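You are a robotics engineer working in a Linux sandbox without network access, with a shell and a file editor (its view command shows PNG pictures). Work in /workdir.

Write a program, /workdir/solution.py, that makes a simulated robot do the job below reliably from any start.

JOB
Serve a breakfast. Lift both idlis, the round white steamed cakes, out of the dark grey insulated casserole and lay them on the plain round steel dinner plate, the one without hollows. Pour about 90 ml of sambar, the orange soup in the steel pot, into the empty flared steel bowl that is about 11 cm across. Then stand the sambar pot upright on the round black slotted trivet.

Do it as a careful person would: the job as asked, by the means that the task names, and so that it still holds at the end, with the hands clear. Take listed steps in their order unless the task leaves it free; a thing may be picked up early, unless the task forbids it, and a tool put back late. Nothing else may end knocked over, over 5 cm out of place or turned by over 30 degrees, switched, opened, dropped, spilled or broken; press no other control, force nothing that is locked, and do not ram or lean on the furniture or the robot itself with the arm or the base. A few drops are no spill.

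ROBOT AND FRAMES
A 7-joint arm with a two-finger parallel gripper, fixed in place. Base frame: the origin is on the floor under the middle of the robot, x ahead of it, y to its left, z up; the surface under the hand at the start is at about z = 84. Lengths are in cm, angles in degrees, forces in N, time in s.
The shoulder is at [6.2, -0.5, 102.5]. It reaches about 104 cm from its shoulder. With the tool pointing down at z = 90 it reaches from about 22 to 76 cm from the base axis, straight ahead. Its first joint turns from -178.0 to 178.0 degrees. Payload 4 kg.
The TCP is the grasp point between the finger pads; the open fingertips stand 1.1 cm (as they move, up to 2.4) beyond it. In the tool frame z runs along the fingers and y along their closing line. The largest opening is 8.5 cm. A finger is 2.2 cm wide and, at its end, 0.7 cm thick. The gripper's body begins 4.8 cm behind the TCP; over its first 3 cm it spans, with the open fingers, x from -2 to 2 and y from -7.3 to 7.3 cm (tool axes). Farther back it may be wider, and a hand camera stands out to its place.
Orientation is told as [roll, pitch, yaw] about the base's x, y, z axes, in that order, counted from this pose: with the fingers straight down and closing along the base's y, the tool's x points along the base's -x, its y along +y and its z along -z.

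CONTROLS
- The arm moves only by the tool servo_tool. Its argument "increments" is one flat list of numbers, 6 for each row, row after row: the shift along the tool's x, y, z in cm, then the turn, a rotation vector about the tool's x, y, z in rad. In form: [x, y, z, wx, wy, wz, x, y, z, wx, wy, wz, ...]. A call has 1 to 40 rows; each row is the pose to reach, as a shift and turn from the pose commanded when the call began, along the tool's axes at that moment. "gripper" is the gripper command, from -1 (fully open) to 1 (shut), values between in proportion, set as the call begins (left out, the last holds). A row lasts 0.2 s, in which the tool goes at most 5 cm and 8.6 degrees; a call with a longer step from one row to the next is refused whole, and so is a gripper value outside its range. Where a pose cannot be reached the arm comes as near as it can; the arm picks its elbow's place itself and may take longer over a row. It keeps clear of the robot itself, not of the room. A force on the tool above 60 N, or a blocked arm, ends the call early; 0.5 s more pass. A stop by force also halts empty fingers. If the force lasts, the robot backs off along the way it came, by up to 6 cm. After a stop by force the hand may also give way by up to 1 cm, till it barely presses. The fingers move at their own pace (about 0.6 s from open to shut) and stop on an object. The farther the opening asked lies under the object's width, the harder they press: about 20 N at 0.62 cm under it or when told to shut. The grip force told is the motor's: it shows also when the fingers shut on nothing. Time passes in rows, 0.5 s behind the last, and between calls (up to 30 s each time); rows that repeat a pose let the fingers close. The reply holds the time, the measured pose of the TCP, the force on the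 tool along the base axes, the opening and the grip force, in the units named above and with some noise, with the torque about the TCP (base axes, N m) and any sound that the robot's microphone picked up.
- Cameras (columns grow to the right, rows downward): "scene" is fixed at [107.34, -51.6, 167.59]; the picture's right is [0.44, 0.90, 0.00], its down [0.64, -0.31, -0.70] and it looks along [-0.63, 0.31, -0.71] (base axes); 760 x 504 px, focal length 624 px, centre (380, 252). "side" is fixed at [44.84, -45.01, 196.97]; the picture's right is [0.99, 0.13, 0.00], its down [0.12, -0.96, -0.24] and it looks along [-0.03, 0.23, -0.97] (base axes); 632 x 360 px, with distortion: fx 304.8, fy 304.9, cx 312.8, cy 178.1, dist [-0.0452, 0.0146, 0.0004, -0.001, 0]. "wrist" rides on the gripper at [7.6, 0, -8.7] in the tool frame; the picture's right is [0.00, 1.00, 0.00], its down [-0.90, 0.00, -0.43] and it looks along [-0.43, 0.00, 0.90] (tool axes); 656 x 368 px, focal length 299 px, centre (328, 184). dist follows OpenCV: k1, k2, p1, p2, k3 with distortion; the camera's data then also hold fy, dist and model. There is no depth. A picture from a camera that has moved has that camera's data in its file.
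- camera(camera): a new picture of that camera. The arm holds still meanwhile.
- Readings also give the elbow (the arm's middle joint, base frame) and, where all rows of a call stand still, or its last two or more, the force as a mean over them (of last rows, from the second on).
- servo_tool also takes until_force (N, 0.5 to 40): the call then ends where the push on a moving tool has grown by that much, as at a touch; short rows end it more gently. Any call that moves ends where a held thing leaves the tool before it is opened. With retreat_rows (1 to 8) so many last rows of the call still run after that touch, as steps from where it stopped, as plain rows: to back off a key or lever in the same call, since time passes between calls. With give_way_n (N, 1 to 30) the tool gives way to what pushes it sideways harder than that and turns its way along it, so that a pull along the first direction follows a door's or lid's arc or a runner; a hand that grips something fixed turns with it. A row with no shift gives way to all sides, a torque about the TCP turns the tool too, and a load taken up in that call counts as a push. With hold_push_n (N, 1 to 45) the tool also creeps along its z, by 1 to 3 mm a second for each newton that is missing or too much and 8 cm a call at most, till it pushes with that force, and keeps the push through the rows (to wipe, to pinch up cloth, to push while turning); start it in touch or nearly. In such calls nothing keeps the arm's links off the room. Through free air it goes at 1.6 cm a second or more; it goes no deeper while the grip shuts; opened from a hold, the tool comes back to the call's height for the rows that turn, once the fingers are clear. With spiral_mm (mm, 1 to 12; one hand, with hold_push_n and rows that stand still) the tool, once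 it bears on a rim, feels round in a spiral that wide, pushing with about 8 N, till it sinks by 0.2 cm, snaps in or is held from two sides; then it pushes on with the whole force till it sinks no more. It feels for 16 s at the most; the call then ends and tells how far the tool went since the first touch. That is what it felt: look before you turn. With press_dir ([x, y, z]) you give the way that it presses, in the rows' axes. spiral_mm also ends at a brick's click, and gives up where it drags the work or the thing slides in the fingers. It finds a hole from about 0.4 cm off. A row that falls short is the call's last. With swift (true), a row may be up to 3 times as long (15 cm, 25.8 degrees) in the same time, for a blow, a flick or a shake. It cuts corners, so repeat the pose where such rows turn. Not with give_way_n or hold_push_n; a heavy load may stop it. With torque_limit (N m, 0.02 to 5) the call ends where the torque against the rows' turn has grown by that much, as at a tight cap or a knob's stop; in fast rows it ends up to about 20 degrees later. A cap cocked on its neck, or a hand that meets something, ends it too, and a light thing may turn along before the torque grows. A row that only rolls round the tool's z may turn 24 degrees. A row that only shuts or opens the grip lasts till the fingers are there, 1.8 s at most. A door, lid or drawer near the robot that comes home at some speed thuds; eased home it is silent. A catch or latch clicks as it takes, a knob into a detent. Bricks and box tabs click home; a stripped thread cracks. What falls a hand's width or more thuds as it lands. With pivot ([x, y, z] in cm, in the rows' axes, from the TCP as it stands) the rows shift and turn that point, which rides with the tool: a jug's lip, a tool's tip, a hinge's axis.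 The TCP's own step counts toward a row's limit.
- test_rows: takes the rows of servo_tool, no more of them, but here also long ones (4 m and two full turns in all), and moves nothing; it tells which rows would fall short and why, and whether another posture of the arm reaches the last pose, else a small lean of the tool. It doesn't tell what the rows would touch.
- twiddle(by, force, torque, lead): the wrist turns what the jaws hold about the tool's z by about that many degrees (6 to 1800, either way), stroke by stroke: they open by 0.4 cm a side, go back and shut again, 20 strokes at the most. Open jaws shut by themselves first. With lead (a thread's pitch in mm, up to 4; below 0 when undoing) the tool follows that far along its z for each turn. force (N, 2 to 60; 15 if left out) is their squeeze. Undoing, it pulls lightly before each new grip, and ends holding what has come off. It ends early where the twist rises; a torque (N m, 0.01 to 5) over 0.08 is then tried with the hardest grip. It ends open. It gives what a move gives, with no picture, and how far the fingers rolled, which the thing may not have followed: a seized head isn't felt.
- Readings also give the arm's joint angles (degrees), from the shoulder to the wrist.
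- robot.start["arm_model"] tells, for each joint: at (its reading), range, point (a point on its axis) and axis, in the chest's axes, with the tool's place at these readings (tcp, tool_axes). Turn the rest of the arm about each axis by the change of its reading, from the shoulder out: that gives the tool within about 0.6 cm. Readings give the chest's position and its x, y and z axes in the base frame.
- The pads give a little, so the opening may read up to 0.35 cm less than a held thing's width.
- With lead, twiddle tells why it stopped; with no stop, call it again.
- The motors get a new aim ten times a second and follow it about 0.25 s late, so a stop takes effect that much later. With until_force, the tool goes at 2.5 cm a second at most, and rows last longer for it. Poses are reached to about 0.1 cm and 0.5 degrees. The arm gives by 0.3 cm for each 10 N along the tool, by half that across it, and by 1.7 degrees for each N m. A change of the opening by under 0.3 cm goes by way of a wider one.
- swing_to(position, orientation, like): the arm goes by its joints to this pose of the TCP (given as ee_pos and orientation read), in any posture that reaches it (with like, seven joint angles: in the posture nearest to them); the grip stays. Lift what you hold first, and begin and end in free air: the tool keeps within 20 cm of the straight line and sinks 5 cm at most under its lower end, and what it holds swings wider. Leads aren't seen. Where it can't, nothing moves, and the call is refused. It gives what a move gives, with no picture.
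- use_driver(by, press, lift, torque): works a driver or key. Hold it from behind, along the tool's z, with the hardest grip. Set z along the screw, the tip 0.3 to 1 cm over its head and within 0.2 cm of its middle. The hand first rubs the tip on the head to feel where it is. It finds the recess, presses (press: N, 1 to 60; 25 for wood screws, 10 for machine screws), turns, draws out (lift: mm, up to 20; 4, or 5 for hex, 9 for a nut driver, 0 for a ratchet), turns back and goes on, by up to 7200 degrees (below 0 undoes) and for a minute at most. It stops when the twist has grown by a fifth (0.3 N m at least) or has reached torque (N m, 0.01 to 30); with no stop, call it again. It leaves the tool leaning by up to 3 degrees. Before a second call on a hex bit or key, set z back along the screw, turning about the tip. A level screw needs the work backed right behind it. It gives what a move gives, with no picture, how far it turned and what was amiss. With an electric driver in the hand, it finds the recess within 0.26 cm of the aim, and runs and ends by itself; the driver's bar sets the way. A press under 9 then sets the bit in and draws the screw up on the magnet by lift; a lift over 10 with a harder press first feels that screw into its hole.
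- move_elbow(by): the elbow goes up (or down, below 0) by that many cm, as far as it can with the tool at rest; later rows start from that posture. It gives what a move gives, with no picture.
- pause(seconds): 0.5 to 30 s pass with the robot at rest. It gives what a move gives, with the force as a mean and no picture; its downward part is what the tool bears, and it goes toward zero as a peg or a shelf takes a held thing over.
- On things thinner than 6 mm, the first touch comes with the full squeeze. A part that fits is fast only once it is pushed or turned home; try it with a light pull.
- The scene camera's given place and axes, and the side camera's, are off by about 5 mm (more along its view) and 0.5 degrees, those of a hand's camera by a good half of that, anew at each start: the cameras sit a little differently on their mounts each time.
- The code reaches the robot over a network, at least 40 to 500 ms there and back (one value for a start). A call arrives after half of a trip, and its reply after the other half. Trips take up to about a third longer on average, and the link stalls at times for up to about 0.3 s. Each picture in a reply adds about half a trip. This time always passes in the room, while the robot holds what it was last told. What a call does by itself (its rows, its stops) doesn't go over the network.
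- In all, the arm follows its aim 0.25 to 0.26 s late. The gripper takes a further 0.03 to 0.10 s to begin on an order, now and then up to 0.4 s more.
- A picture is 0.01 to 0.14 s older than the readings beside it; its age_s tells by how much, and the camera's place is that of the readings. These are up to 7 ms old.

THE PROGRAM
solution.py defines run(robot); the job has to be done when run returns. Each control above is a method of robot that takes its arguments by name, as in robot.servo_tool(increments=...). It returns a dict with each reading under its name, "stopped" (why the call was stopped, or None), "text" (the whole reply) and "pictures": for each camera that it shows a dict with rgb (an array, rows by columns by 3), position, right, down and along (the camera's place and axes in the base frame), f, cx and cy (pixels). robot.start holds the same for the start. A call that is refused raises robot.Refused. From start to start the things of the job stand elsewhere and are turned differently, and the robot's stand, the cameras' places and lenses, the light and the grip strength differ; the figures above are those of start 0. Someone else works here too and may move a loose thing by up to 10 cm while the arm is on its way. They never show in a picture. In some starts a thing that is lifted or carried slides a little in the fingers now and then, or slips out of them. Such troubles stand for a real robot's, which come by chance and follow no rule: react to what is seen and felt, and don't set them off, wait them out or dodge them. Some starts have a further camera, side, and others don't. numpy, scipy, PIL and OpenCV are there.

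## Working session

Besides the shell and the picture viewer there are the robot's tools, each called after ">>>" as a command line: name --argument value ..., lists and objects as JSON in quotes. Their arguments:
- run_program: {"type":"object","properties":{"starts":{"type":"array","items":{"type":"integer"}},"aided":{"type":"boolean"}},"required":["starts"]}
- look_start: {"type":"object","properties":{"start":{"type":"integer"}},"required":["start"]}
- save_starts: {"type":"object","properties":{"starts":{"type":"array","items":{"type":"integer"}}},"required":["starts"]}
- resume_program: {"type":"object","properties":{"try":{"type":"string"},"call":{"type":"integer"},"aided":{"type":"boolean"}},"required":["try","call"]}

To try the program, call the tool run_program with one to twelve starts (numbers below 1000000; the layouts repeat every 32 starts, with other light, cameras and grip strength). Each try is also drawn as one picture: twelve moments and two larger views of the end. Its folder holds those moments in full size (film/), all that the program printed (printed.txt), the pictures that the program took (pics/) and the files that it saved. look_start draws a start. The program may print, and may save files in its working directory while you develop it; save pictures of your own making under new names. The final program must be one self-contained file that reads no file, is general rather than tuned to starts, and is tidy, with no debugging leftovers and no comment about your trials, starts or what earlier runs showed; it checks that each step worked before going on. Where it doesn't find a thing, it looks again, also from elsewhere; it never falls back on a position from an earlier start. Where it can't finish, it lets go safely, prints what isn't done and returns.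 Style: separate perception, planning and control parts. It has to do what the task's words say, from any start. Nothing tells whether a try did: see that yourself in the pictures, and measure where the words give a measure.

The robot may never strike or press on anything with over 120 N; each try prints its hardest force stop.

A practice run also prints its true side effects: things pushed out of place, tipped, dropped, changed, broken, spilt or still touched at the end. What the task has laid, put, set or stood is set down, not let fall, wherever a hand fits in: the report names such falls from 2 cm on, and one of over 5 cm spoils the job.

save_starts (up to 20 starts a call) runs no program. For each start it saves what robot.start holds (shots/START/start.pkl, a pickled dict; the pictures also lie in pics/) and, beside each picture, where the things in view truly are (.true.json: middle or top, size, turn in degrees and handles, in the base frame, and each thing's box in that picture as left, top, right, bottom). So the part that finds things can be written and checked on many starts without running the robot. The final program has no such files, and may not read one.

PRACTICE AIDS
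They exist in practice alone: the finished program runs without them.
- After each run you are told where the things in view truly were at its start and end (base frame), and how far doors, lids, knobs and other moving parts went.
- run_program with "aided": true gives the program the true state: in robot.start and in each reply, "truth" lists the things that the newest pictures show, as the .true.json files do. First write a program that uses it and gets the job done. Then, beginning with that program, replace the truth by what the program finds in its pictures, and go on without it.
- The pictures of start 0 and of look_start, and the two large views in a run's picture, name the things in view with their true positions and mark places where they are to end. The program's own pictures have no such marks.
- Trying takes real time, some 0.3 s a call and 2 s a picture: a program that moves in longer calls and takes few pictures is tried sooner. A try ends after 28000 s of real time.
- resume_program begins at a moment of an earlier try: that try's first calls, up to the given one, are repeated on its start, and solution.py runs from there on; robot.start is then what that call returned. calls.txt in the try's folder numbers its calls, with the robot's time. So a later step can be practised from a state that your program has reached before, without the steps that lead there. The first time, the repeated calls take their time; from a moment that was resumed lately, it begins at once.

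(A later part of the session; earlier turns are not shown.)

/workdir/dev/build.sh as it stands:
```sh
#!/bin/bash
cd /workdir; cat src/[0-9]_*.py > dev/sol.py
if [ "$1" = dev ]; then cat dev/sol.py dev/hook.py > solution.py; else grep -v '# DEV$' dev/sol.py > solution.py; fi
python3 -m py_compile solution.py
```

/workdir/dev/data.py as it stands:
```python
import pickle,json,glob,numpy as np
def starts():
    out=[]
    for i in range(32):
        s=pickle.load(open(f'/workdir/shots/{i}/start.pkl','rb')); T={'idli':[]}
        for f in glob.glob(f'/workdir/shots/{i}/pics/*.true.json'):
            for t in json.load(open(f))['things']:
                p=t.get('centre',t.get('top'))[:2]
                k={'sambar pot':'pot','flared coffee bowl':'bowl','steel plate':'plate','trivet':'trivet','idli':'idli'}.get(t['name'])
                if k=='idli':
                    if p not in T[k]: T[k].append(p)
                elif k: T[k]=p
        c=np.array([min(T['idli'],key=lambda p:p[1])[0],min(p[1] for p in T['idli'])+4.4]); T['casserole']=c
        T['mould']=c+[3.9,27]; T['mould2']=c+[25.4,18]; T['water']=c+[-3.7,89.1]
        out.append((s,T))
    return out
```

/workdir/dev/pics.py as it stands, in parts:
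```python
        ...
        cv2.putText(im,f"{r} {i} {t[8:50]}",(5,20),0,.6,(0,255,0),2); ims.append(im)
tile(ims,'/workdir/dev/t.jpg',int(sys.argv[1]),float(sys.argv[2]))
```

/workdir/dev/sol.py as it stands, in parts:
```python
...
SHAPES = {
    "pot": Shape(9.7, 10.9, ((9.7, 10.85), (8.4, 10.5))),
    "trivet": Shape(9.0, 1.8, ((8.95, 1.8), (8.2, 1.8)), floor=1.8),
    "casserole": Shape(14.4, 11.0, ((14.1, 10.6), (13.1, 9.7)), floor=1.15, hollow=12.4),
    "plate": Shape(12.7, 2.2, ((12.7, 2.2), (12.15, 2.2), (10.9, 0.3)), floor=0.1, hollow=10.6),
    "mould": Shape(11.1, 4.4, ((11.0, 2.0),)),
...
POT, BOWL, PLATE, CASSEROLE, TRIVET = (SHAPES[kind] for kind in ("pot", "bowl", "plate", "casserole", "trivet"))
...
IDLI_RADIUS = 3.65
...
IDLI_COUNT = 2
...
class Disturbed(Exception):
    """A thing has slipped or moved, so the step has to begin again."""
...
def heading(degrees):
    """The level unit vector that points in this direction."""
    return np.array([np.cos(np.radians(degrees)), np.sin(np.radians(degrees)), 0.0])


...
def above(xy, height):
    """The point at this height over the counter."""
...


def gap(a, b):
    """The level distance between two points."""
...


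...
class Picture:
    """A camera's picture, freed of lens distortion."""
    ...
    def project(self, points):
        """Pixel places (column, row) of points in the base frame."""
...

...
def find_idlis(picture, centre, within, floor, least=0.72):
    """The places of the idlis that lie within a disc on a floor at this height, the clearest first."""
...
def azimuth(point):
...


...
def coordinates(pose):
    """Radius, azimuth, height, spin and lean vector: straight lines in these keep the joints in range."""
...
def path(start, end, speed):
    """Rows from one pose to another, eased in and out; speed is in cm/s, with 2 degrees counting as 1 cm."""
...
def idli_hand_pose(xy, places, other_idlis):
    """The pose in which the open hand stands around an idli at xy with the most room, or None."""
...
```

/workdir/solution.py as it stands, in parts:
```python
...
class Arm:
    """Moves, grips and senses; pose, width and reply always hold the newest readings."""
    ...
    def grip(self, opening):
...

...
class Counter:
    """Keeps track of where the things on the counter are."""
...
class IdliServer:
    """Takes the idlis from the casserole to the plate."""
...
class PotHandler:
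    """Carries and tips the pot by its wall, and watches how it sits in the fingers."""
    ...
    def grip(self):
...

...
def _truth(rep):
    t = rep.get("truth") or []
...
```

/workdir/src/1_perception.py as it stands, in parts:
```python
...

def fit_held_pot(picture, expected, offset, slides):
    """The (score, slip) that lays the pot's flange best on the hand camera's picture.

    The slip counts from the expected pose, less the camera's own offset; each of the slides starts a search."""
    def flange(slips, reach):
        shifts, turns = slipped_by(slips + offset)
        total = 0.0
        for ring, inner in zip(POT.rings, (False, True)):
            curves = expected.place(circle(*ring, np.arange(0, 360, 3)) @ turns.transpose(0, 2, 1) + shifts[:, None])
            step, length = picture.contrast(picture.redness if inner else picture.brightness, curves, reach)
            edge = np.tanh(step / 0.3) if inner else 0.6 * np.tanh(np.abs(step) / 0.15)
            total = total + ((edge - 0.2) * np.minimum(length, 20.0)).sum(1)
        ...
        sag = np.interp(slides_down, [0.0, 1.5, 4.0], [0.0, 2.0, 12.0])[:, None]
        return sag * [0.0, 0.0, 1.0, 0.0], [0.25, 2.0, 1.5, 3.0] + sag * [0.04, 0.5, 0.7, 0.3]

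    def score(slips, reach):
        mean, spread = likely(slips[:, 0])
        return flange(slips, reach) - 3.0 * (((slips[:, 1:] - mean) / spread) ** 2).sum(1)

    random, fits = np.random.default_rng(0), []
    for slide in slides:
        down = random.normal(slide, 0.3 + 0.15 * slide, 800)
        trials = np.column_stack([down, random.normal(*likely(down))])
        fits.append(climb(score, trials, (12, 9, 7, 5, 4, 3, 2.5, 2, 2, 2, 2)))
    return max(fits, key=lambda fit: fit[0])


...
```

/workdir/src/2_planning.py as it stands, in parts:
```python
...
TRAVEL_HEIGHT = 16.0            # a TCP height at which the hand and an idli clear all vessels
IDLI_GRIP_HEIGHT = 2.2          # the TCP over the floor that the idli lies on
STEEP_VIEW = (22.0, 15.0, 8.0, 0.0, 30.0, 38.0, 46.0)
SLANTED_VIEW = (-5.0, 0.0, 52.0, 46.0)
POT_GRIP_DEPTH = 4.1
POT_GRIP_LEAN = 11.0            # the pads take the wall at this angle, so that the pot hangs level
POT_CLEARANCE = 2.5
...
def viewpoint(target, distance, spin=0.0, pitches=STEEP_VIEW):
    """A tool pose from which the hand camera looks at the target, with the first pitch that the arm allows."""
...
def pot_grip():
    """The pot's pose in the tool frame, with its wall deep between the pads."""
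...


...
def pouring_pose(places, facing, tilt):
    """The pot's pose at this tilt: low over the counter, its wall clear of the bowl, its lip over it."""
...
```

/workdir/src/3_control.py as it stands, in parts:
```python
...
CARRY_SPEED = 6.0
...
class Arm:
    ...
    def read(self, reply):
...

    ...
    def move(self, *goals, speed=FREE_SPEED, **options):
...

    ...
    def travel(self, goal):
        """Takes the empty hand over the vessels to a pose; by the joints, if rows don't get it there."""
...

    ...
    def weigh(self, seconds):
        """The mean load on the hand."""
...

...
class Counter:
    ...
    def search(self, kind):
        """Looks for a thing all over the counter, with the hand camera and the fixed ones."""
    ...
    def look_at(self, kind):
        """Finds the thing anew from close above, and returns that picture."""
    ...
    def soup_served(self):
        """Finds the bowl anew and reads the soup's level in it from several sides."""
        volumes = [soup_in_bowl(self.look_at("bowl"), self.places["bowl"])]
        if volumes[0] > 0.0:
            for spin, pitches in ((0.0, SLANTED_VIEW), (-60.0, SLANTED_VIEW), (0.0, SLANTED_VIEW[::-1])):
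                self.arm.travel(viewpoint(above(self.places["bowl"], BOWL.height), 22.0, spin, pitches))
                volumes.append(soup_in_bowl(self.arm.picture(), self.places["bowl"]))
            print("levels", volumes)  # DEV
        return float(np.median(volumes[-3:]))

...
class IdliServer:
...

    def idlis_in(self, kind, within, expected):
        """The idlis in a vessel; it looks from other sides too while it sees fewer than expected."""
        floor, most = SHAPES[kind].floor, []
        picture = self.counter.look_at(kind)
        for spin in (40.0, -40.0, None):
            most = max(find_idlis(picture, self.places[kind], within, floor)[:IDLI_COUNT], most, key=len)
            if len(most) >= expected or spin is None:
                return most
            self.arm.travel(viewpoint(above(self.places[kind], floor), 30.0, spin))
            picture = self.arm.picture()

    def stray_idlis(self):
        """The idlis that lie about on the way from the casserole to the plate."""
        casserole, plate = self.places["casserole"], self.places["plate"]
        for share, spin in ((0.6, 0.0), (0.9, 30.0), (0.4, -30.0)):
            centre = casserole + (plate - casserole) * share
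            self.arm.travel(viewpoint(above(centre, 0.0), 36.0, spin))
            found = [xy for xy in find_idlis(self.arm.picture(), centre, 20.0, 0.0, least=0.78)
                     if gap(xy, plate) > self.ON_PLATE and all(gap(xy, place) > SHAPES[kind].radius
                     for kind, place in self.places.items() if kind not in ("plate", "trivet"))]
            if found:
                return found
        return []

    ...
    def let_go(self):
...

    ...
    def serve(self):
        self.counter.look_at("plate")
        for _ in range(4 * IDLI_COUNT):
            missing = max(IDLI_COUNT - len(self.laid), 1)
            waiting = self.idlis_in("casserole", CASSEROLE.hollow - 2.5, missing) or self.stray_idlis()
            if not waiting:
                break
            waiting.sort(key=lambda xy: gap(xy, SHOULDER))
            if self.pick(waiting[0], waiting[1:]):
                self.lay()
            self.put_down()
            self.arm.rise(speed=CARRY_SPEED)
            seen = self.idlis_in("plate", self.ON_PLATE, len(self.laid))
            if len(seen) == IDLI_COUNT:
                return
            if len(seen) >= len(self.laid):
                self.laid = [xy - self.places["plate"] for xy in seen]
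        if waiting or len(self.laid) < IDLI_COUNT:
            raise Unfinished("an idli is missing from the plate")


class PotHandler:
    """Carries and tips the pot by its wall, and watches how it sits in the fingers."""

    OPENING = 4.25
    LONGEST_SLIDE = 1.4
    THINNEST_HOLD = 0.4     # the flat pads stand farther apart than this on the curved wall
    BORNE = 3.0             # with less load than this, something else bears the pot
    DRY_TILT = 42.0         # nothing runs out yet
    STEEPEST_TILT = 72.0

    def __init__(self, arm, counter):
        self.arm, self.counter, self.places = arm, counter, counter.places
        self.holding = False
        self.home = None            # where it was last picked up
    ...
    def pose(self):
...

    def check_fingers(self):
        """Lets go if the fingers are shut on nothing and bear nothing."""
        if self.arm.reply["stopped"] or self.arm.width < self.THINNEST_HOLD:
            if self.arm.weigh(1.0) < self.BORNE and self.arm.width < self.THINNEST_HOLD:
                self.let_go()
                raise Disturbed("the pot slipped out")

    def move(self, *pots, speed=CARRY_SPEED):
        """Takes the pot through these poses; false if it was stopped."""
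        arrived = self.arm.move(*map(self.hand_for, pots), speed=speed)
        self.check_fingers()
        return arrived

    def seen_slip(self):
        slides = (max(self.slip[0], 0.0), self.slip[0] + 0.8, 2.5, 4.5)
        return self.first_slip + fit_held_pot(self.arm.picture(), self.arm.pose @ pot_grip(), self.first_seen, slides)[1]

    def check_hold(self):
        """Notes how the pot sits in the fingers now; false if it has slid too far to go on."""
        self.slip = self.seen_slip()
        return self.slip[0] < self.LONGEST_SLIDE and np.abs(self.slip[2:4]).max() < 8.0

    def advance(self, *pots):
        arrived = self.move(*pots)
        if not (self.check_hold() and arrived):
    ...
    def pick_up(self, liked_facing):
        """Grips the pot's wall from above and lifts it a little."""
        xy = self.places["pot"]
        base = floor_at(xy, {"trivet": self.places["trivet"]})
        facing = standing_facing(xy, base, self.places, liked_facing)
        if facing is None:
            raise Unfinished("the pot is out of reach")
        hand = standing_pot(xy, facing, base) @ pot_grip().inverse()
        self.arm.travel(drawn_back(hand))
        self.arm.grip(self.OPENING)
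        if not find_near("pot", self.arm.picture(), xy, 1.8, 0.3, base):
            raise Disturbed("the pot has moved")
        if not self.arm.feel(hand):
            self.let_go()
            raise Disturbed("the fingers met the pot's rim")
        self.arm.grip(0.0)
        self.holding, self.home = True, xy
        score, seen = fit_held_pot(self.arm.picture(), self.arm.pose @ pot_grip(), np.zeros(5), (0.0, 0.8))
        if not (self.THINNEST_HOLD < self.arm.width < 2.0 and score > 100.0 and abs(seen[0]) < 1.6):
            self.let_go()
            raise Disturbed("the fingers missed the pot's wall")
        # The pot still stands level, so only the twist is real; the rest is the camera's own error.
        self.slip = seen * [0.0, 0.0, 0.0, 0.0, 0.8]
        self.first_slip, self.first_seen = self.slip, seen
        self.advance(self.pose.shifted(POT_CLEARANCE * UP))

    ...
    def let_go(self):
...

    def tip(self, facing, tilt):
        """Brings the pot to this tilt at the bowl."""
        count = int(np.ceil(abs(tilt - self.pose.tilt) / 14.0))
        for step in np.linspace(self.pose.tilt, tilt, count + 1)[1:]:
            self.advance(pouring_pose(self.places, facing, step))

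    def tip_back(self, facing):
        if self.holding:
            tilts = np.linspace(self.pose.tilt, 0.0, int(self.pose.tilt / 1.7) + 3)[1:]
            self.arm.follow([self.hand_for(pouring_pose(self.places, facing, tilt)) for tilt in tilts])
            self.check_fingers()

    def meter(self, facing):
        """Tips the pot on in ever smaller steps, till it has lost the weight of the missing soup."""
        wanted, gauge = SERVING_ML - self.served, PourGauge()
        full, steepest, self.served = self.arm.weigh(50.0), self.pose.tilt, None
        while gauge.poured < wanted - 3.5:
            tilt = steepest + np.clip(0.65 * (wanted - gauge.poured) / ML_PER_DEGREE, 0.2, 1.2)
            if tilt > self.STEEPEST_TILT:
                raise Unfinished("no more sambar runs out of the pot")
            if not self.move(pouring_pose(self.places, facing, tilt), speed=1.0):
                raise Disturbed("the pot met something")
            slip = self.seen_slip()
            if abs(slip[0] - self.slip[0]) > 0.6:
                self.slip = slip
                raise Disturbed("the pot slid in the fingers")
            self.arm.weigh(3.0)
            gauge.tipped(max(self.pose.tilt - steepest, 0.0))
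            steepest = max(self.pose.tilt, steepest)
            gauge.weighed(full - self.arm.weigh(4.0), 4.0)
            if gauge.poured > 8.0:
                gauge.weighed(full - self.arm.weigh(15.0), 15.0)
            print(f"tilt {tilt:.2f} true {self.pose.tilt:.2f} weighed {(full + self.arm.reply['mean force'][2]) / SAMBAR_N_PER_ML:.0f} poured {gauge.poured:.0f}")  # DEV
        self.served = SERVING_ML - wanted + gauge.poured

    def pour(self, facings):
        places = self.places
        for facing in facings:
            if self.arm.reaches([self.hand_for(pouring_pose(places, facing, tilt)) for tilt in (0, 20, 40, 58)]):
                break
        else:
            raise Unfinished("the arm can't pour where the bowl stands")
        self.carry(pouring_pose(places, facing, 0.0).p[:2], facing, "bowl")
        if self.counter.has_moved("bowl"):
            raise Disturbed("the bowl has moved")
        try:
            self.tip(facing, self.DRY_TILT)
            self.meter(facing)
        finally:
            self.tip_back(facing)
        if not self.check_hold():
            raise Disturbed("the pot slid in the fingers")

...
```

```bash
cd /workdir && cat > dev/c8.py <<'E'
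import sys,glob,gzip,pickle,os; sys.path.insert(0,'/workdir/dev')
from sol import *
# collects idli test cases: (name, picture data, centre, within, floor, true xys)
C=[]
for f in sorted(glob.glob('runs/0[12]*/log.pkl*')):
    if f[5:8]<'017' or f[5:8]=='019': continue
    L=pickle.load(gzip.open(f) if f.endswith('gz') else open(f,'rb'))
    for i,(t,c,rep,m) in enumerate(L):
        if c!='wrist' or not ('idlis_in' in t or 'pick<' in t): continue
        T=[np.array(x['centre'][:2]) for x in rep['truth'] if x['name']=='idli']
        pic=Picture(rep['pictures'][c])
        if 'pick<' in t:
            xy=min(T,key=lambda p:gap(p,m['ee_pos'])); C.append((f"{f[5:-8]} {i} pick",rep['pictures'][c],xy+[.2,-.2],1.8,CASSEROLE.floor,[xy])); continue
        ves=[(np.array(x.get('centre',x.get('top'))),x['name']) for x in rep['truth'] if x['name'] in('steel plate','insulated casserole')]
        ves=[v for v in ves if np.linalg.norm(pic.project(v[0])-[328,184])<110]
        if ves and ves[0][1]=='steel plate': xy=ves[0][0][:2]; C.append((f"{f[5:-8]} {i} plate",rep['pictures'][c],xy,7.25,PLATE.floor,[t for t in T if gap(t,xy)<10]))
        else:
            T=[t for t in T if t[0]>55]; xy=ves[0][0][:2] if ves else np.array([T[0][0],T[0][1]+(4.4 if len(T)==1 or T[0][1]<T[1][1] else -4.4)])
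            C.append((f"{f[5:-8]} {i} cass",rep['pictures'][c],xy,9.9,CASSEROLE.floor,T))
pickle.dump(C,open('/tmp/idli_cases.pkl','wb')); print(len(C))
E
python3 dev/c8.py; cat > dev/c9.py <<'E'
import sys,pickle; sys.path.insert(0,'/workdir/dev')
import sol; from sol import *
from multiprocessing import Pool
cv2.setNumThreads(1)
C=pickle.load(open('/tmp/idli_cases.pkl','rb'))
inner=sol.fit_idli; seen={}
def fi(*a):
    v,xy=inner(*a); seen[tuple(xy)]=v; return v,xy
sol.fit_idli=fi
def one(k):
    n,d,xy,within,floor,T=C[k]
    f=find_idlis(Picture(d),xy,within,floor,0.1)
    tr=[max([seen[tuple(p)] for p in f if gap(p,t)<1.2],default=0) for t in T]
    fa=max([seen[tuple(p)] for p in f if all(gap(p,t)>=1.2 for t in T)],default=0)
    return n,tr,fa
if __name__=='__main__':
    R=Pool(2).map(one,range(len(C)))
    for kind in ('plate','cass','pick'):
        r=[x for x in R if x[0].endswith(kind)]
        print(kind,len(r),'true low',[(round(v,2),n[:-5]) for v,n in sorted((min(t),n) for n,t,_ in r if t)[:7]])
        print('   false high',[(round(v,2),n[:-5]) for v,n in sorted(((f,n) for n,_,f in r),reverse=True)[:5]])
E
time OMP_NUM_THREADS=1 python3 dev/c9.py
```

```text
160
plate 48 true low [(0, '017_start10 5 '), (0.32, '017_start10 11 '), (0.58, '021_start19/lo 5 '), (0.63, '021_start25/lo 5 '), (0.69, '021_start25/lo 12 '), (0.7, '021_start19/lo 11 '), (0.7, '021_start17/lo 5 ')]
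   false high [(0.52, '017_start22 5 '), (0.5, '021_start24/lo 5 '), (0.49, '021_start14/lo 17 '), (0.49, '021_start17/lo 6 '), (0.48, '021_start25/lo 13 ')]
cass 38 true low [(0.65, '021_start27/lo 1'), (0.75, '021_start27/lo 7'), (0.78, '020_start13 1'), (0.79, '017_start23 6'), (0.8, '017_start23 1'), (0.8, '020_start13 6'), (0.81, '021_start17/lo 7')]
   false high [(0.65, '021_start25/lo 8'), (0.54, '017_start0 1'), (0.51, '021_start27/lo 2'), (0.51, '017_start0 6'), (0.5, '017_start22 6')]
pick 74 true low [(0.79, '021_start24/lo 7'), (0.83, '021_start24/lo 8'), (0.85, '017_start22 8'), (0.87, '021_start19/lo 9'), (0.88, '017_start22 7'), (0.9, '021_start14/lo 14'), (0.91, '021_start19/lo 8')]
   false high [(0, '021_start27/lo 9'), (0, '021_start27/lo 8'), (0, '021_start27/lo 4'), (0, '021_start27/lo 3'), (0, '021_start26/lo 8')]
real	0m29.771s
user	0m55.406s
sys	0m1.046s
```

```bash
cd /workdir && cat > dev/c10.py <<'E'
import sys,pickle; sys.path.insert(0,'/workdir/dev')
from sol import *
C=pickle.load(open('/tmp/idli_cases.pkl','rb')); ims=[]
for key in sys.argv[1:]:
    n,d,xy,within,floor,T=[c for c in C if c[0].startswith(key.replace(':',' ')+' ') or c[0].replace('/lo','').startswith(key.replace(':',' ')+' ')][0]
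    u=Picture(d).project(above(xy,1.0)).astype(int); im=cv2.copyMakeBorder(d['rgb'][:,:,::-1],150,150,150,150,0)[u[1]+150-110:u[1]+150+110,u[0]+150-110:u[0]+150+110]
    im=cv2.resize(im,(360,360),interpolation=cv2.INTER_CUBIC); cv2.putText(im,key,(5,20),0,.6,(0,255,0),2); ims.append(im)
while len(ims)%4: ims.append(ims[0]*0)
cv2.imwrite('dev/t.jpg',np.vstack([np.hstack(ims[i:i+4]) for i in range(0,len(ims),4)]))
E
python3 dev/c10.py 017_start10:5 017_start10:11 021_start19:5 021_start25:5 021_start17:5 021_start27:1 021_start27:7 021_start25:8; grep -E "idlis \[" runs/021_start27/trace.txt | head -3
```

```text
    idlis [[61.14, -24.67]] true [[60.9, -24.6, 86.5], [60.7, -33.5, 86.5]]
    idlis [[61.07, -24.41], [60.77, -33.37]] true [[60.9, -24.6, 86.5], [60.7, -33.5, 86.5]]
    idlis [[60.88, -24.91]] true [[60.9, -24.6, 86.5], [60.7, -33.5, 86.5]]
```

View /workdir/dev/t.jpg

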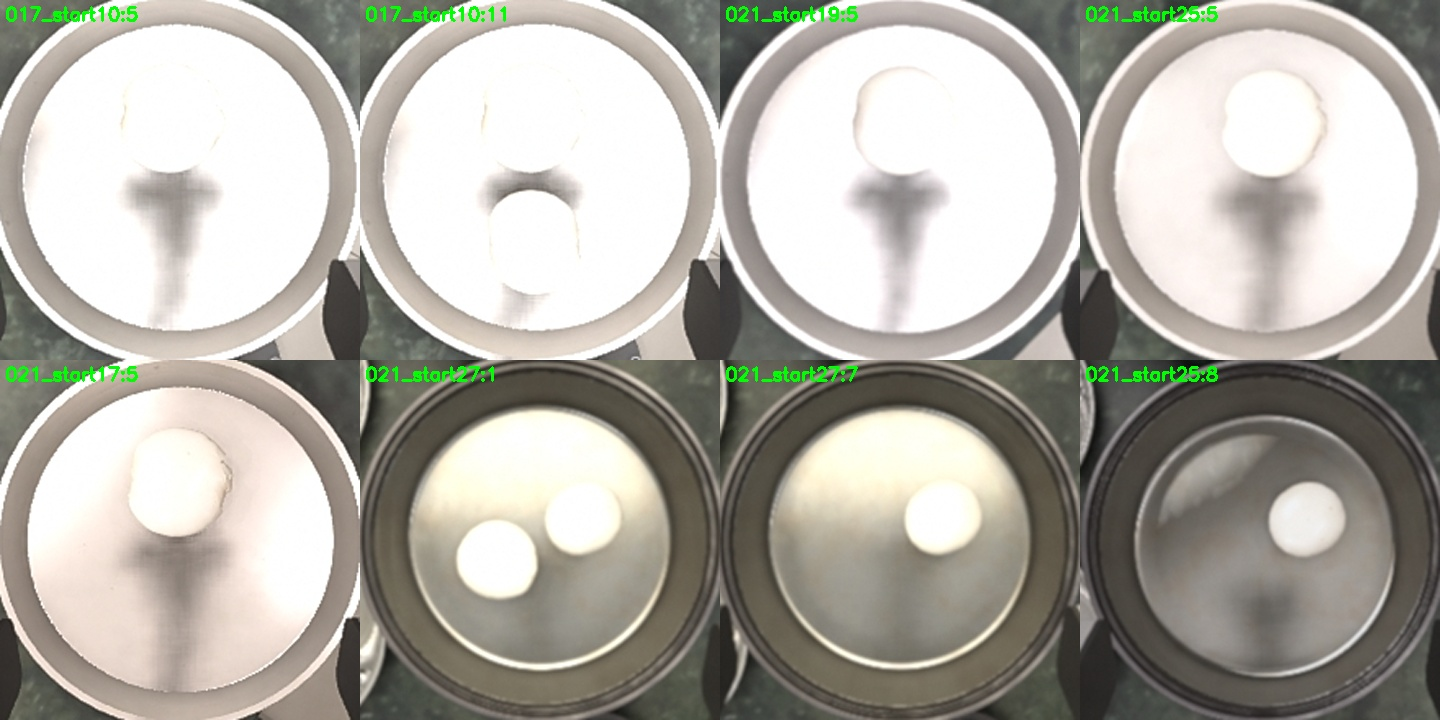

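```bash
cd /workdir && cat > dev/c11.py <<'E'
import sys,glob,gzip,pickle; sys.path.insert(0,'/workdir/dev')
from sol import *
ims=[]
for s in sys.argv[1:]:
    L=pickle.load(gzip.open(f'runs/{s}/log.pkl.gz'))
    t,c,rep,m=[l for l in L if 'lay<' in l[0] and l[1]=='wrist'][-1]
    im=rep['pictures'][c]['rgb'][:300,178:478,::-1]; ims.append(cv2.resize(im,(450,450),interpolation=cv2.INTER_CUBIC))
cv2.imwrite('dev/t.jpg',np.vstack([np.hstack(ims[i:i+3]) for i in range(0,len(ims),3)]))
E
python3 dev/c11.py 021_start17 021_start25 021_start14 021_start20 021_start26 021_start27; python3 - <<'E'
import gzip,pickle,numpy as np
for s in (17,25,14,20):
    L=pickle.load(gzip.open(f'/workdir/runs/021_start{s}/log.pkl.gz'))
    r=[l for l in L if 'idlis_in' in l[0]][-1][2]
    for t in r['truth']:
        if t['name']=='idli':
            c=np.array(t['corners']); print(s,t['centre'],t['top_z'],np.linalg.norm(c[0]-c[2]).round(1),np.linalg.norm(c[1]-c[3]).round(1))
E
```

```text
17 [42.3, -55.9, 85.6] 86.9 7.1 7.4
17 [37.1, -48.4, 85.6] 86.8 6.7 7.3
25 [34.5, -66.6, 85.6] 86.9 7.1 7.4
25 [31.6, -59.1, 85.6] 86.8 7.3 6.9
14 [40.2, -51.9, 85.6] 86.9 7.0 7.1
14 [36.8, -44.7, 85.6] 86.8 6.7 6.9
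20 [31.9, -47.0, 85.6] 86.9 7.1 7.4
20 [27.9, -39.9, 85.6] 86.8 7.3 6.8
```

View /workdir/dev/t.jpg

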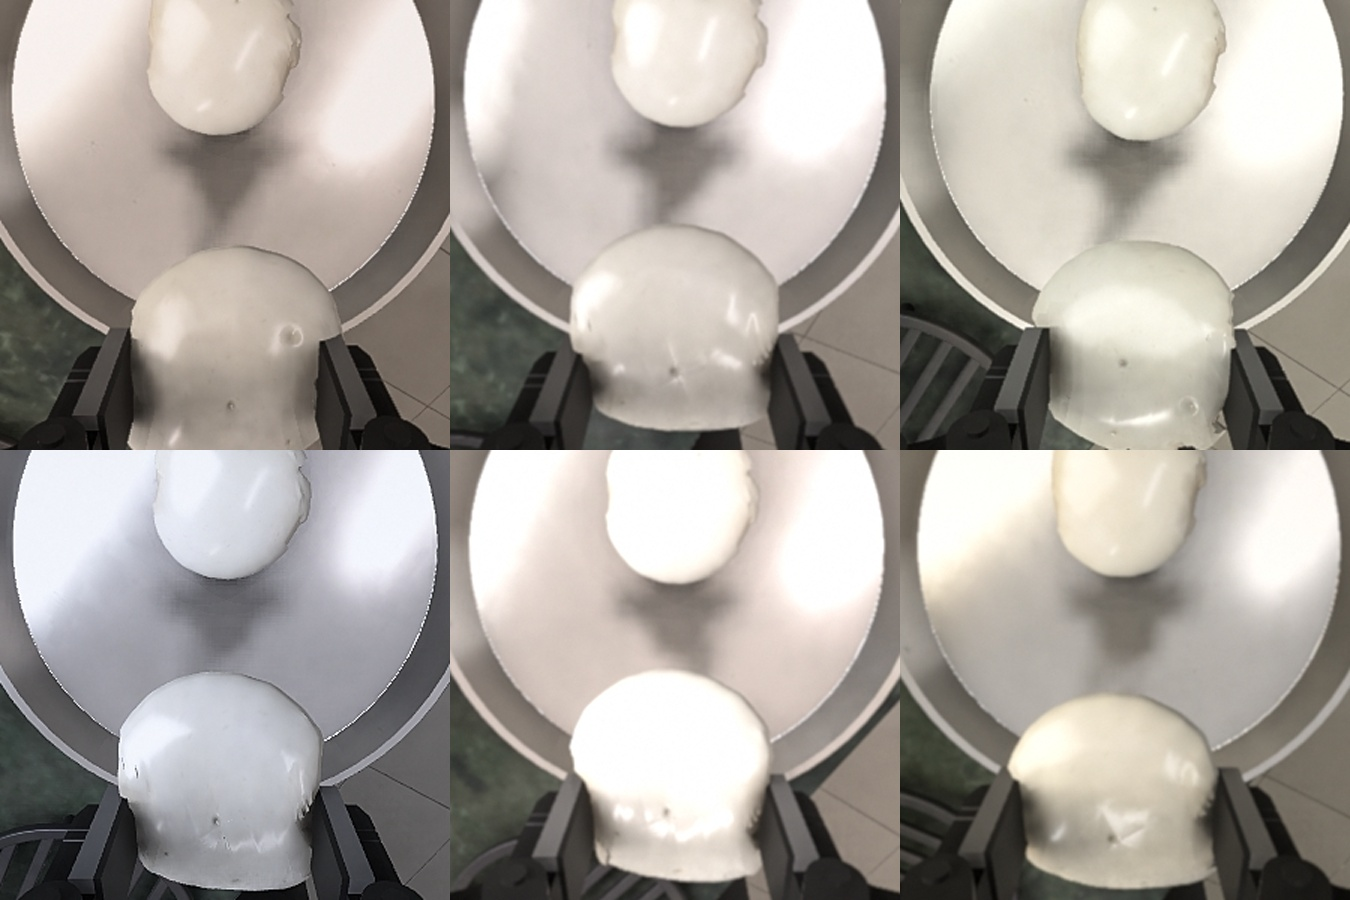

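```bash
cd /workdir && grep -E "    spot" runs/021_*/trace.txt | awk '$4>2.0 && $3!="trivet" || ($3=="trivet" && $4!="inf" && $4>2)' | cut -c1-140
python3 - <<'E'
p='/workdir/src/3_control.py'; s=open(p).read()
a=s.index("    def idlis_in(self, kind, within, expected):"); b=s.index("    def stray_idlis(self):")
s=s[:a]+'''    def idlis_in(self, kind, expected):
        """The idlis in a vessel; its steel may glare, so it looks from other sides while it sees too few."""
        shape, picture, idlis = SHAPES[kind], self.counter.look_at(kind), []
        least = 0.62 if kind == "plate" else 0.72
        for view in (*OTHER_SIDES, None):
            found = find_idlis(picture, self.places[kind], shape.hollow - 2.5, shape.floor, least)
            idlis += [xy for xy in found if all(gap(xy, other) > 1.5 * IDLI_RADIUS for other in idlis)]
            if len(idlis) >= expected or view is None:
                return idlis[:IDLI_COUNT]
            self.arm.travel(viewpoint(above(self.places[kind], shape.floor), 30.0, *view))
            picture = self.arm.picture()

'''+s[b:]
s=s.replace('self.idlis_in("casserole", CASSEROLE.hollow - 2.5, missing)','self.idlis_in("casserole", missing)').replace('self.idlis_in("plate", self.ON_PLATE, len(self.laid))','self.idlis_in("plate", len(self.laid))')
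s=s.replace("for spin, pitches in ((0.0, SLANTED_VIEW), (-60.0, SLANTED_VIEW), (0.0, SLANTED_VIEW[::-1])):","for view in OTHER_SIDES[:3]:").replace("BOWL.height), 22.0, spin, pitches))","BOWL.height), 22.0, *view))")
a=s.index("    def seen_slip(self):"); b=s.index("    def check_hold(self):")
s=s[:a]+'''    def seen_slip(self):
        _, change = fit_held_pot(self.arm.picture(), self.arm.pose @ pot_grip(), self.first_seen, self.slip[0])
        return np.clip(self.first_slip + change, -self.MOST_SLIP, self.MOST_SLIP)

'''+s[b:]
s=s.replace("self.arm.pose @ pot_grip(), np.zeros(5), (0.0, 0.8))","self.arm.pose @ pot_grip(), np.zeros(5), 0.0)")
s=s.replace("    LONGEST_SLIDE = 1.4\n","    LONGEST_SLIDE = 1.4     # after a longer one it takes a new hold\n    MOST_SLIP = np.array([4.0, 1.0, 10.0, 12.0, 12.0])\n")
a=s.index("    def tip(self, facing, tilt):"); b=s.index("    def meter(self, facing):")
s=s[:a]+'''    def tipping_poses(self, facing, tilt):
        """The pot's poses at the bowl, on the way from its present tilt to this one."""
        count = int(np.ceil(abs(tilt - self.pose.tilt) / 14.0))
        return [pouring_pose(self.places, facing, step) for step in np.linspace(self.pose.tilt, tilt, count + 1)[1:]]

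'''+s[b:]
s=s.replace('''            self.tip(facing, self.DRY_TILT)
''','''            for pot in self.tipping_poses(facing, self.DRY_TILT):
                self.advance(pot)
''').replace('''            self.tip_back(facing)
''','''            if self.holding:
                self.move(*self.tipping_poses(facing, 0.0))
''')
s=s.replace('''            slip = self.seen_slip()
            if abs(slip[0] - self.slip[0]) > 0.6:
                self.slip = slip
                raise Disturbed("the pot slid in the fingers")
''','''            slide = self.seen_slip()[0]
            if abs(slide - self.slip[0]) > 0.5:
                self.slip = np.array([slide, *self.slip[1:]])
            if slide > self.LONGEST_SLIDE + 0.5:
                raise Disturbed("the pot slid in the fingers")
''').replace("while gauge.poured < wanted - 3.5:","while gauge.poured < wanted - 5.0:")
a=s.index("    def check_fingers(self):"); b=s.index("    def seen_slip(self):")
s=s[:a]+'''    def move(self, *pots, speed=CARRY_SPEED):
        """Takes the pot through these poses; false if it was stopped."""
        arrived = self.arm.move(*map(self.hand_for, pots), speed=speed)
        doubtful = not arrived or self.arm.width < self.THINNEST_HOLD
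        if doubtful and self.arm.weigh(1.0) < self.BORNE and self.arm.width < self.THINNEST_HOLD:
            self.let_go()
            raise Disturbed("the pot slipped out")
        return arrived

'''+s[b:]
open(p,'w').write(s)

p='/workdir/src/2_planning.py'; s=open(p).read()
s=s.replace("SLANTED_VIEW = (-5.0, 0.0, 52.0, 46.0)\n","SLANTED_VIEW = (-5.0, 0.0, 52.0, 46.0)\nOTHER_SIDES = ((0.0, SLANTED_VIEW), (-60.0, SLANTED_VIEW), (0.0, SLANTED_VIEW[::-1]), (60.0, SLANTED_VIEW))\n")
s=s.replace("IDLI_GRIP_HEIGHT = 2.2 ","IDLI_GRIP_HEIGHT = 2.3 ")
open(p,'w').write(s)

p='/workdir/src/1_perception.py'; s=open(p).read()
s=s.replace('''def fit_held_pot(picture, expected, offset, slides):''','''def fit_held_pot(picture, expected, offset, last_slide):''').replace("less the camera's own offset; each of the slides starts a search.","less the camera's own offset; a long way from the last slide has to\n    show clearly.")
s=s.replace("    for slide in slides:\n","    for slide in (max(last_slide, 0.0), last_slide + 0.8, 2.5, 4.5):\n").replace("    return max(fits, key=lambda fit: fit[0])","    return max(fits, key=lambda fit: fit[0] - 15.0 * abs(fit[1][0] - last_slide))")
open(p,'w').write(s)
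E
dev/build.sh dev; sed -n '/^class PotHandler/,$p' src/3_control.py
```

```text
class PotHandler:
    """Carries and tips the pot by its wall, and watches how it sits in the fingers."""

    OPENING = 4.25
    LONGEST_SLIDE = 1.4     # after a longer one it takes a new hold
    MOST_SLIP = np.array([4.0, 1.0, 10.0, 12.0, 12.0])
    THINNEST_HOLD = 0.4     # the flat pads stand farther apart than this on the curved wall
    BORNE = 3.0             # with less load than this, something else bears the pot
    DRY_TILT = 42.0         # nothing runs out yet
    STEEPEST_TILT = 72.0

    def __init__(self, arm, counter):
        self.arm, self.counter, self.places = arm, counter, counter.places
        self.holding = False
        self.home = None            # where it was last picked up
        self.slip = np.zeros(5)     # how it sits in the fingers, as slipped_by counts it
        self.first_slip = None      # the same as the fingers shut
        self.first_seen = None      # what the hand camera showed of that
        self.served = 0.0           # None while the weighing of a pour is unfinished

    @property
    def grip(self):
        shifts, turns = slipped_by(self.slip[None])
        return pot_grip() @ Pose(shifts[0], turns[0])

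    @property
    def pose(self):
        return self.arm.pose @ self.grip

    def hand_for(self, pot):
        return pot @ self.grip.inverse()

    def move(self, *pots, speed=CARRY_SPEED):
        """Takes the pot through these poses; false if it was stopped."""
        arrived = self.arm.move(*map(self.hand_for, pots), speed=speed)
        doubtful = not arrived or self.arm.width < self.THINNEST_HOLD
        if doubtful and self.arm.weigh(1.0) < self.BORNE and self.arm.width < self.THINNEST_HOLD:
            self.let_go()
            raise Disturbed("the pot slipped out")
        return arrived

    def seen_slip(self):
        _, change = fit_held_pot(self.arm.picture(), self.arm.pose @ pot_grip(), self.first_seen, self.slip[0])
        return np.clip(self.first_slip + change, -self.MOST_SLIP, self.MOST_SLIP)

    def check_hold(self):
        """Notes how the pot sits in the fingers now; false if it has slid too far to go on."""
        self.slip = self.seen_slip()
        return self.slip[0] < self.LONGEST_SLIDE and np.abs(self.slip[2:4]).max() < 8.0

    def advance(self, *pots):
        arrived = self.move(*pots)
        if not (self.check_hold() and arrived):
            raise Disturbed("the pot slid in the fingers or met something")

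    def pick_up(self, liked_facing):
        """Grips the pot's wall from above and lifts it a little."""
        xy = self.places["pot"]
        base = floor_at(xy, {"trivet": self.places["trivet"]})
        facing = standing_facing(xy, base, self.places, liked_facing)
        if facing is None:
            raise Unfinished("the pot is out of reach")
        hand = standing_pot(xy, facing, base) @ pot_grip().inverse()
        self.arm.travel(drawn_back(hand))
        self.arm.grip(self.OPENING)
        if not find_near("pot", self.arm.picture(), xy, 1.8, 0.3, base):
            raise Disturbed("the pot has moved")
        if not self.arm.feel(hand):
            self.let_go()
            raise Disturbed("the fingers met the pot's rim")
        self.arm.grip(0.0)
        self.holding, self.home = True, xy
        score, seen = fit_held_pot(self.arm.picture(), self.arm.pose @ pot_grip(), np.zeros(5), 0.0)
        if not (self.THINNEST_HOLD < self.arm.width < 2.0 and score > 100.0 and abs(seen[0]) < 1.6):
            self.let_go()
            raise Disturbed("the fingers missed the pot's wall")
        # The pot still stands level, so only the twist is real; the rest is the camera's own error.
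        self.slip = seen * [0.0, 0.0, 0.0, 0.0, 0.8]
        self.first_slip, self.first_seen = self.slip, seen
        self.advance(self.pose.shifted(POT_CLEARANCE * UP))

    def carry(self, xy, facing, goal=None):
        """Carries the pot level and low to xy, and watches that the thing it goes to stays in its place."""
        last = False
        while not last:
            pots, last = carrying_leg(self.pose, xy, facing, self.places)
            if goal and self.counter.has_moved(goal):
                raise Disturbed(f"the {goal} has moved")
            self.advance(*pots)

    def let_go(self):
        self.holding, self.places["pot"] = False, self.pose.p[:2]
        self.arm.grip(self.OPENING)
        self.arm.move(stretched(drawn_back(self.arm.pose)), speed=CARRY_SPEED)
        self.arm.grip(MAX_OPENING)

    def lower(self, xy, facing, base):
        """Stands the pot on what lies at this height under it, and lets go once that bears it."""
        self.move(standing_pot(xy, facing, base + 1.2))
        self.arm.move(self.hand_for(standing_pot(xy, facing, base - 1.5)), speed=0.8, until_force=TOUCH_FORCE)
        for _ in range(12):
            if self.arm.weigh(0.5) < self.BORNE:
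                break
            self.arm.move(self.arm.pose.shifted(-0.2 * UP))
        self.let_go()

    def put_down(self):
        """Stands the pot on the nearest free part of the counter, if it is in the hand."""
        if not self.holding:
            return
        places, facing = self.places, bearing(self.pose.R[:, 0])
        with suppress(Disturbed):
            self.move(hovering(standing_pot(self.pose.p, facing, 0.0), places))
            spot, last = free_spot(self.pose.p[:2], self.home, places), False
            while not last:
                pots, last = carrying_leg(self.pose, spot, facing, places)
                last = not self.move(*pots) or last
                self.slip = self.seen_slip()
            self.lower(self.pose.p[:2], facing, floor_at(self.pose.p, {"trivet": places["trivet"]}))

    def tipping_poses(self, facing, tilt):
        """The pot's poses at the bowl, on the way from its present tilt to this one."""
        count = int(np.ceil(abs(tilt - self.pose.tilt) / 14.0))
        return [pouring_pose(self.places, facing, step) for step in np.linspace(self.pose.tilt, tilt, count + 1)[1:]]

    def meter(self, facing):
        """Tips the pot on in ever smaller steps, till it has lost the weight of the missing soup."""
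        wanted, gauge = SERVING_ML - self.served, PourGauge()
        full, steepest, self.served = self.arm.weigh(50.0), self.pose.tilt, None
        while gauge.poured < wanted - 5.0:
            tilt = steepest + np.clip(0.65 * (wanted - gauge.poured) / ML_PER_DEGREE, 0.2, 1.2)
            if tilt > self.STEEPEST_TILT:
                raise Unfinished("no more sambar runs out of the pot")
            if not self.move(pouring_pose(self.places, facing, tilt), speed=1.0):
                raise Disturbed("the pot met something")
            slide = self.seen_slip()[0]
            if abs(slide - self.slip[0]) > 0.5:
                self.slip = np.array([slide, *self.slip[1:]])
            if slide > self.LONGEST_SLIDE + 0.5:
                raise Disturbed("the pot slid in the fingers")
            self.arm.weigh(3.0)
            gauge.tipped(max(self.pose.tilt - steepest, 0.0))
            steepest = max(self.pose.tilt, steepest)
            gauge.weighed(full - self.arm.weigh(4.0), 4.0)
            if gauge.poured > 8.0:
                gauge.weighed(full - self.arm.weigh(15.0), 15.0)
            print(f"tilt {tilt:.2f} true {self.pose.tilt:.2f} weighed {(full + self.arm.reply['mean force'][2]) / SAMBAR_N_PER_ML:.0f} poured {gauge.poured:.0f}")  # DEV
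        self.served = SERVING_ML - wanted + gauge.poured

    def pour(self, facings):
        places = self.places
        for facing in facings:
            if self.arm.reaches([self.hand_for(pouring_pose(places, facing, tilt)) for tilt in (0, 20, 40, 58)]):
                break
        else:
            raise Unfinished("the arm can't pour where the bowl stands")
        self.carry(pouring_pose(places, facing, 0.0).p[:2], facing, "bowl")
        if self.counter.has_moved("bowl"):
            raise Disturbed("the bowl has moved")
        try:
            for pot in self.tipping_poses(facing, self.DRY_TILT):
                self.advance(pot)
            self.meter(facing)
        finally:
            if self.holding:
                self.move(*self.tipping_poses(facing, 0.0))
        if not self.check_hold():
            raise Disturbed("the pot slid in the fingers")

    def stand_on_trivet(self):
        places = self.places
        facing = standing_facing(places["trivet"], TRIVET.height, places, azimuth(places["trivet"]) + 90.0)
        if facing is None:
            raise Unfinished("the trivet is out of reach")
        self.carry(places["trivet"], facing, "trivet")
        self.lower(places["trivet"], facing, TRIVET.height)
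```

```bash
cd /workdir && cat > dev/c12.py <<'E'
import sys; sys.path.insert(0,'/workdir/dev')
from sol import *
for cas in ([70.7,-34.1],[60.7,-24.1]):
    cas=np.array(cas); places={'casserole':cas,'mould':cas+[3.9,27],'plate':np.array([38.,-49])}
    for r in (4.5,6.5,8.3):
        row=[]
        for a in range(0,360,30):
            xy=cas+r*heading(a+azimuth(cas))[:2]; p=idli_hand_pose(xy,places,[])
            row.append('  --  ' if p is None else f"{coordinates(p)[3]:4.0f}/{p.tilt:<2.0f}")
        print(cas,r,' '.join(row))
E
python3 dev/c12.py; python3 - <<'E'
import sys; sys.path.insert(0,'/workdir/dev')
from data import starts
for k,(s,t) in enumerate(starts()):
    if k in (1,2,3,4,5,6,28,29,30,31):
        print(k,t if not isinstance(t,dict) else {n:(v.get('centre',v.get('top')) if isinstance(v,dict) else v) for n,v in t.items()} ) if k==1 else None
E
```

```text
[ 70.7 -34.1] 4.5    0/16    0/16   20/16 -130/10  -60/3   -10/0     0/0    10/0    60/3   130/10  -20/16    0/16
[ 70.7 -34.1] 6.5    0/20   20/20   50/20   70/20  -60/0   -30/5     0/5    30/5    60/0   -70/20  -50/20  -20/20
[ 70.7 -34.1] 8.3    0/20   20/20   --     --    -90/0   -10/0     0/5    10/0   -90/0    --     --    -20/20
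[ 60.7 -24.1] 4.5    0/12 -130/0  -100/0   -70/0   -40/0   -10/0     0/0    10/0    40/0    70/0   100/0   130/0 
[ 60.7 -24.1] 6.5    0/20   20/20 -120/10 -100/10  -60/10  -30/10    0/10   30/10   60/10  100/10  120/10  -20/20
[ 60.7 -24.1] 8.3    0/20   50/0    30/0    80/20  -90/3   -10/0     0/15   10/0    90/3   -80/20  -30/0   -50/0 
1 {'idli': [[65.9, -24.6], [65.7, -33.5]], 'plate': [37.3, -46.8], 'pot': [37.2, 6.9], 'bowl': [41.4, 45.3], 'trivet': [38.6, -19.1], 'casserole': array([ 65.7, -29.1]), 'mould': array([69.6, -2.1]), 'mould2': array([ 91.1, -11.1]), 'water': array([62., 60.])}
```

```bash
cd /workdir && python3 - <<'E'
import sys; sys.path.insert(0,'/workdir/dev')
from data import starts
P={k:list(t['pot']) for k,(s,t) in enumerate(starts())}
open('/workdir/dev/faults.py','w').write('''
# ---- fault injection for practice (never part of the final file)
_POTS = %r
_PLANS = {1: {"drop idli mid", "shift plate", "shift pot", "shift bowl", "shift trivet"},
          2: {"no side", "drop pot", "refuse", "drop idli early"},
          3: {"forget", "drop idli late", "slide pot"},
          4: {"no side", "shift bowl late", "drop pot late", "shift casserole"}}
_hooked_run = run
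def run(robot):
    p = [t for t in _truth(robot.start) if t["name"] == "sambar pot"][0]["centre"]
    todo = set(_PLANS.get(min(_POTS, key=lambda k: gap(_POTS[k], p)), ()))
    def fire(name):
        if name in todo: todo.discard(name); print("FAULT", name); return True
    def chain():
        f = _sys._getframe(1); out = []
        while f: out.append(f.f_code.co_name); f = f.f_back
        return out
    if fire("no side"): robot.start["pictures"].pop("side", None)
    init, follow, moved, travel = Counter.__init__, Arm.follow, Counter.has_moved, Arm.travel
    S = {"n": 0}
    def new_init(c, arm):
        init(c, arm); S["c"] = c
        if fire("forget"):
            for k in ("plate", "bowl", "trivet"): c.places.pop(k, None)
    def release(arm, to, back):
        arm.read(arm.robot.servo_tool(increments=[0.0] * 6, gripper=1 - 2 * to / 8.5)); arm.grip(back)
    def new_follow(arm, poses, **k):
        ch = chain(); far = gap(poses[0].p, poses[-1].p)
        for name, cond, share, act in (
                ("drop idli mid", "lay" in ch and far > 15, 0.53, lambda: release(arm, 8.5, 5.0)),
                ("drop idli late", "lay" in ch and far > 15, 0.72, lambda: release(arm, 8.5, 5.0)),
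                ("drop idli early", "pick" in ch and "rise" in ch and arm.width < 6, 0.5, lambda: release(arm, 8.5, 5.0)),
                ("drop pot", "carry" in ch and far > 5, 0.5, lambda: release(arm, 3.0, 0.0)),
                ("slide pot", "pour" in ch and "carry" not in ch and "meter" not in ch and arm.pose.tilt < 14 and far < 8, 0.4, lambda: release(arm, 2.2, 0.0)),
                ("drop pot late", "stand_on_trivet" in ch and "carry" in ch and gap(poses[-1].p, S["c"].places["trivet"]) < 14, 0.3, lambda: release(arm, 3.0, 0.0))):
            if cond and fire(name):
                n = int(len(poses) * share); follow(arm, poses[:n], **k); act(); return follow(arm, poses[n:], **k)
        if "lay" in ch and far > 15 and fire("shift plate"):
            S["c"].places["plate"] = S["c"].places["plate"] + [5.0, 5.0]
        if "carry" in ch and fire("refuse"):
            real = robot.servo_tool
            def broken(**a):
                robot.servo_tool = real; real(increments=a["increments"][:30]); raise robot.Refused("injected")
            robot.servo_tool = broken
        return follow(arm, poses, **k)
    def new_moved(c, kind):
        S["n"] += kind == "bowl"
        if kind == "bowl" and fire("shift bowl"): c.places[kind] = c.places[kind] + [4.0, -5.0]
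        if kind == "bowl" and "carry" not in chain() and fire("shift bowl late"): c.places[kind] = c.places[kind] + [-2.0, 3.0]
        if kind == "trivet" and fire("shift trivet"): c.places[kind] = c.places[kind] + [6.0, 5.0]
        return moved(c, kind)
    pick_up, pick = PotHandler.pick_up, IdliServer.pick
    def new_pick_up(pot, liked):
        if fire("shift pot"): pot.places["pot"] = pot.places["pot"] + [3.0, -4.0]
        return pick_up(pot, liked)
    def new_pick(s, xy, others):
        if fire("shift casserole"): s.places["casserole"] = s.places["casserole"] + [-4.0, 5.0]; xy = xy + [-4.0, 5.0]; others = [o + [-4.0, 5.0] for o in others]
        return pick(s, xy, others)
    Counter.__init__, Arm.follow, Counter.has_moved, PotHandler.pick_up, IdliServer.pick = new_init, new_follow, new_moved, new_pick_up, new_pick
    _hooked_run(robot)
    print("unfired", todo)
''' % P)
E
dev/build.sh dev; cat dev/faults.py >> solution.py; python3 -m py_compile solution.py
```

```text
(no output)
```

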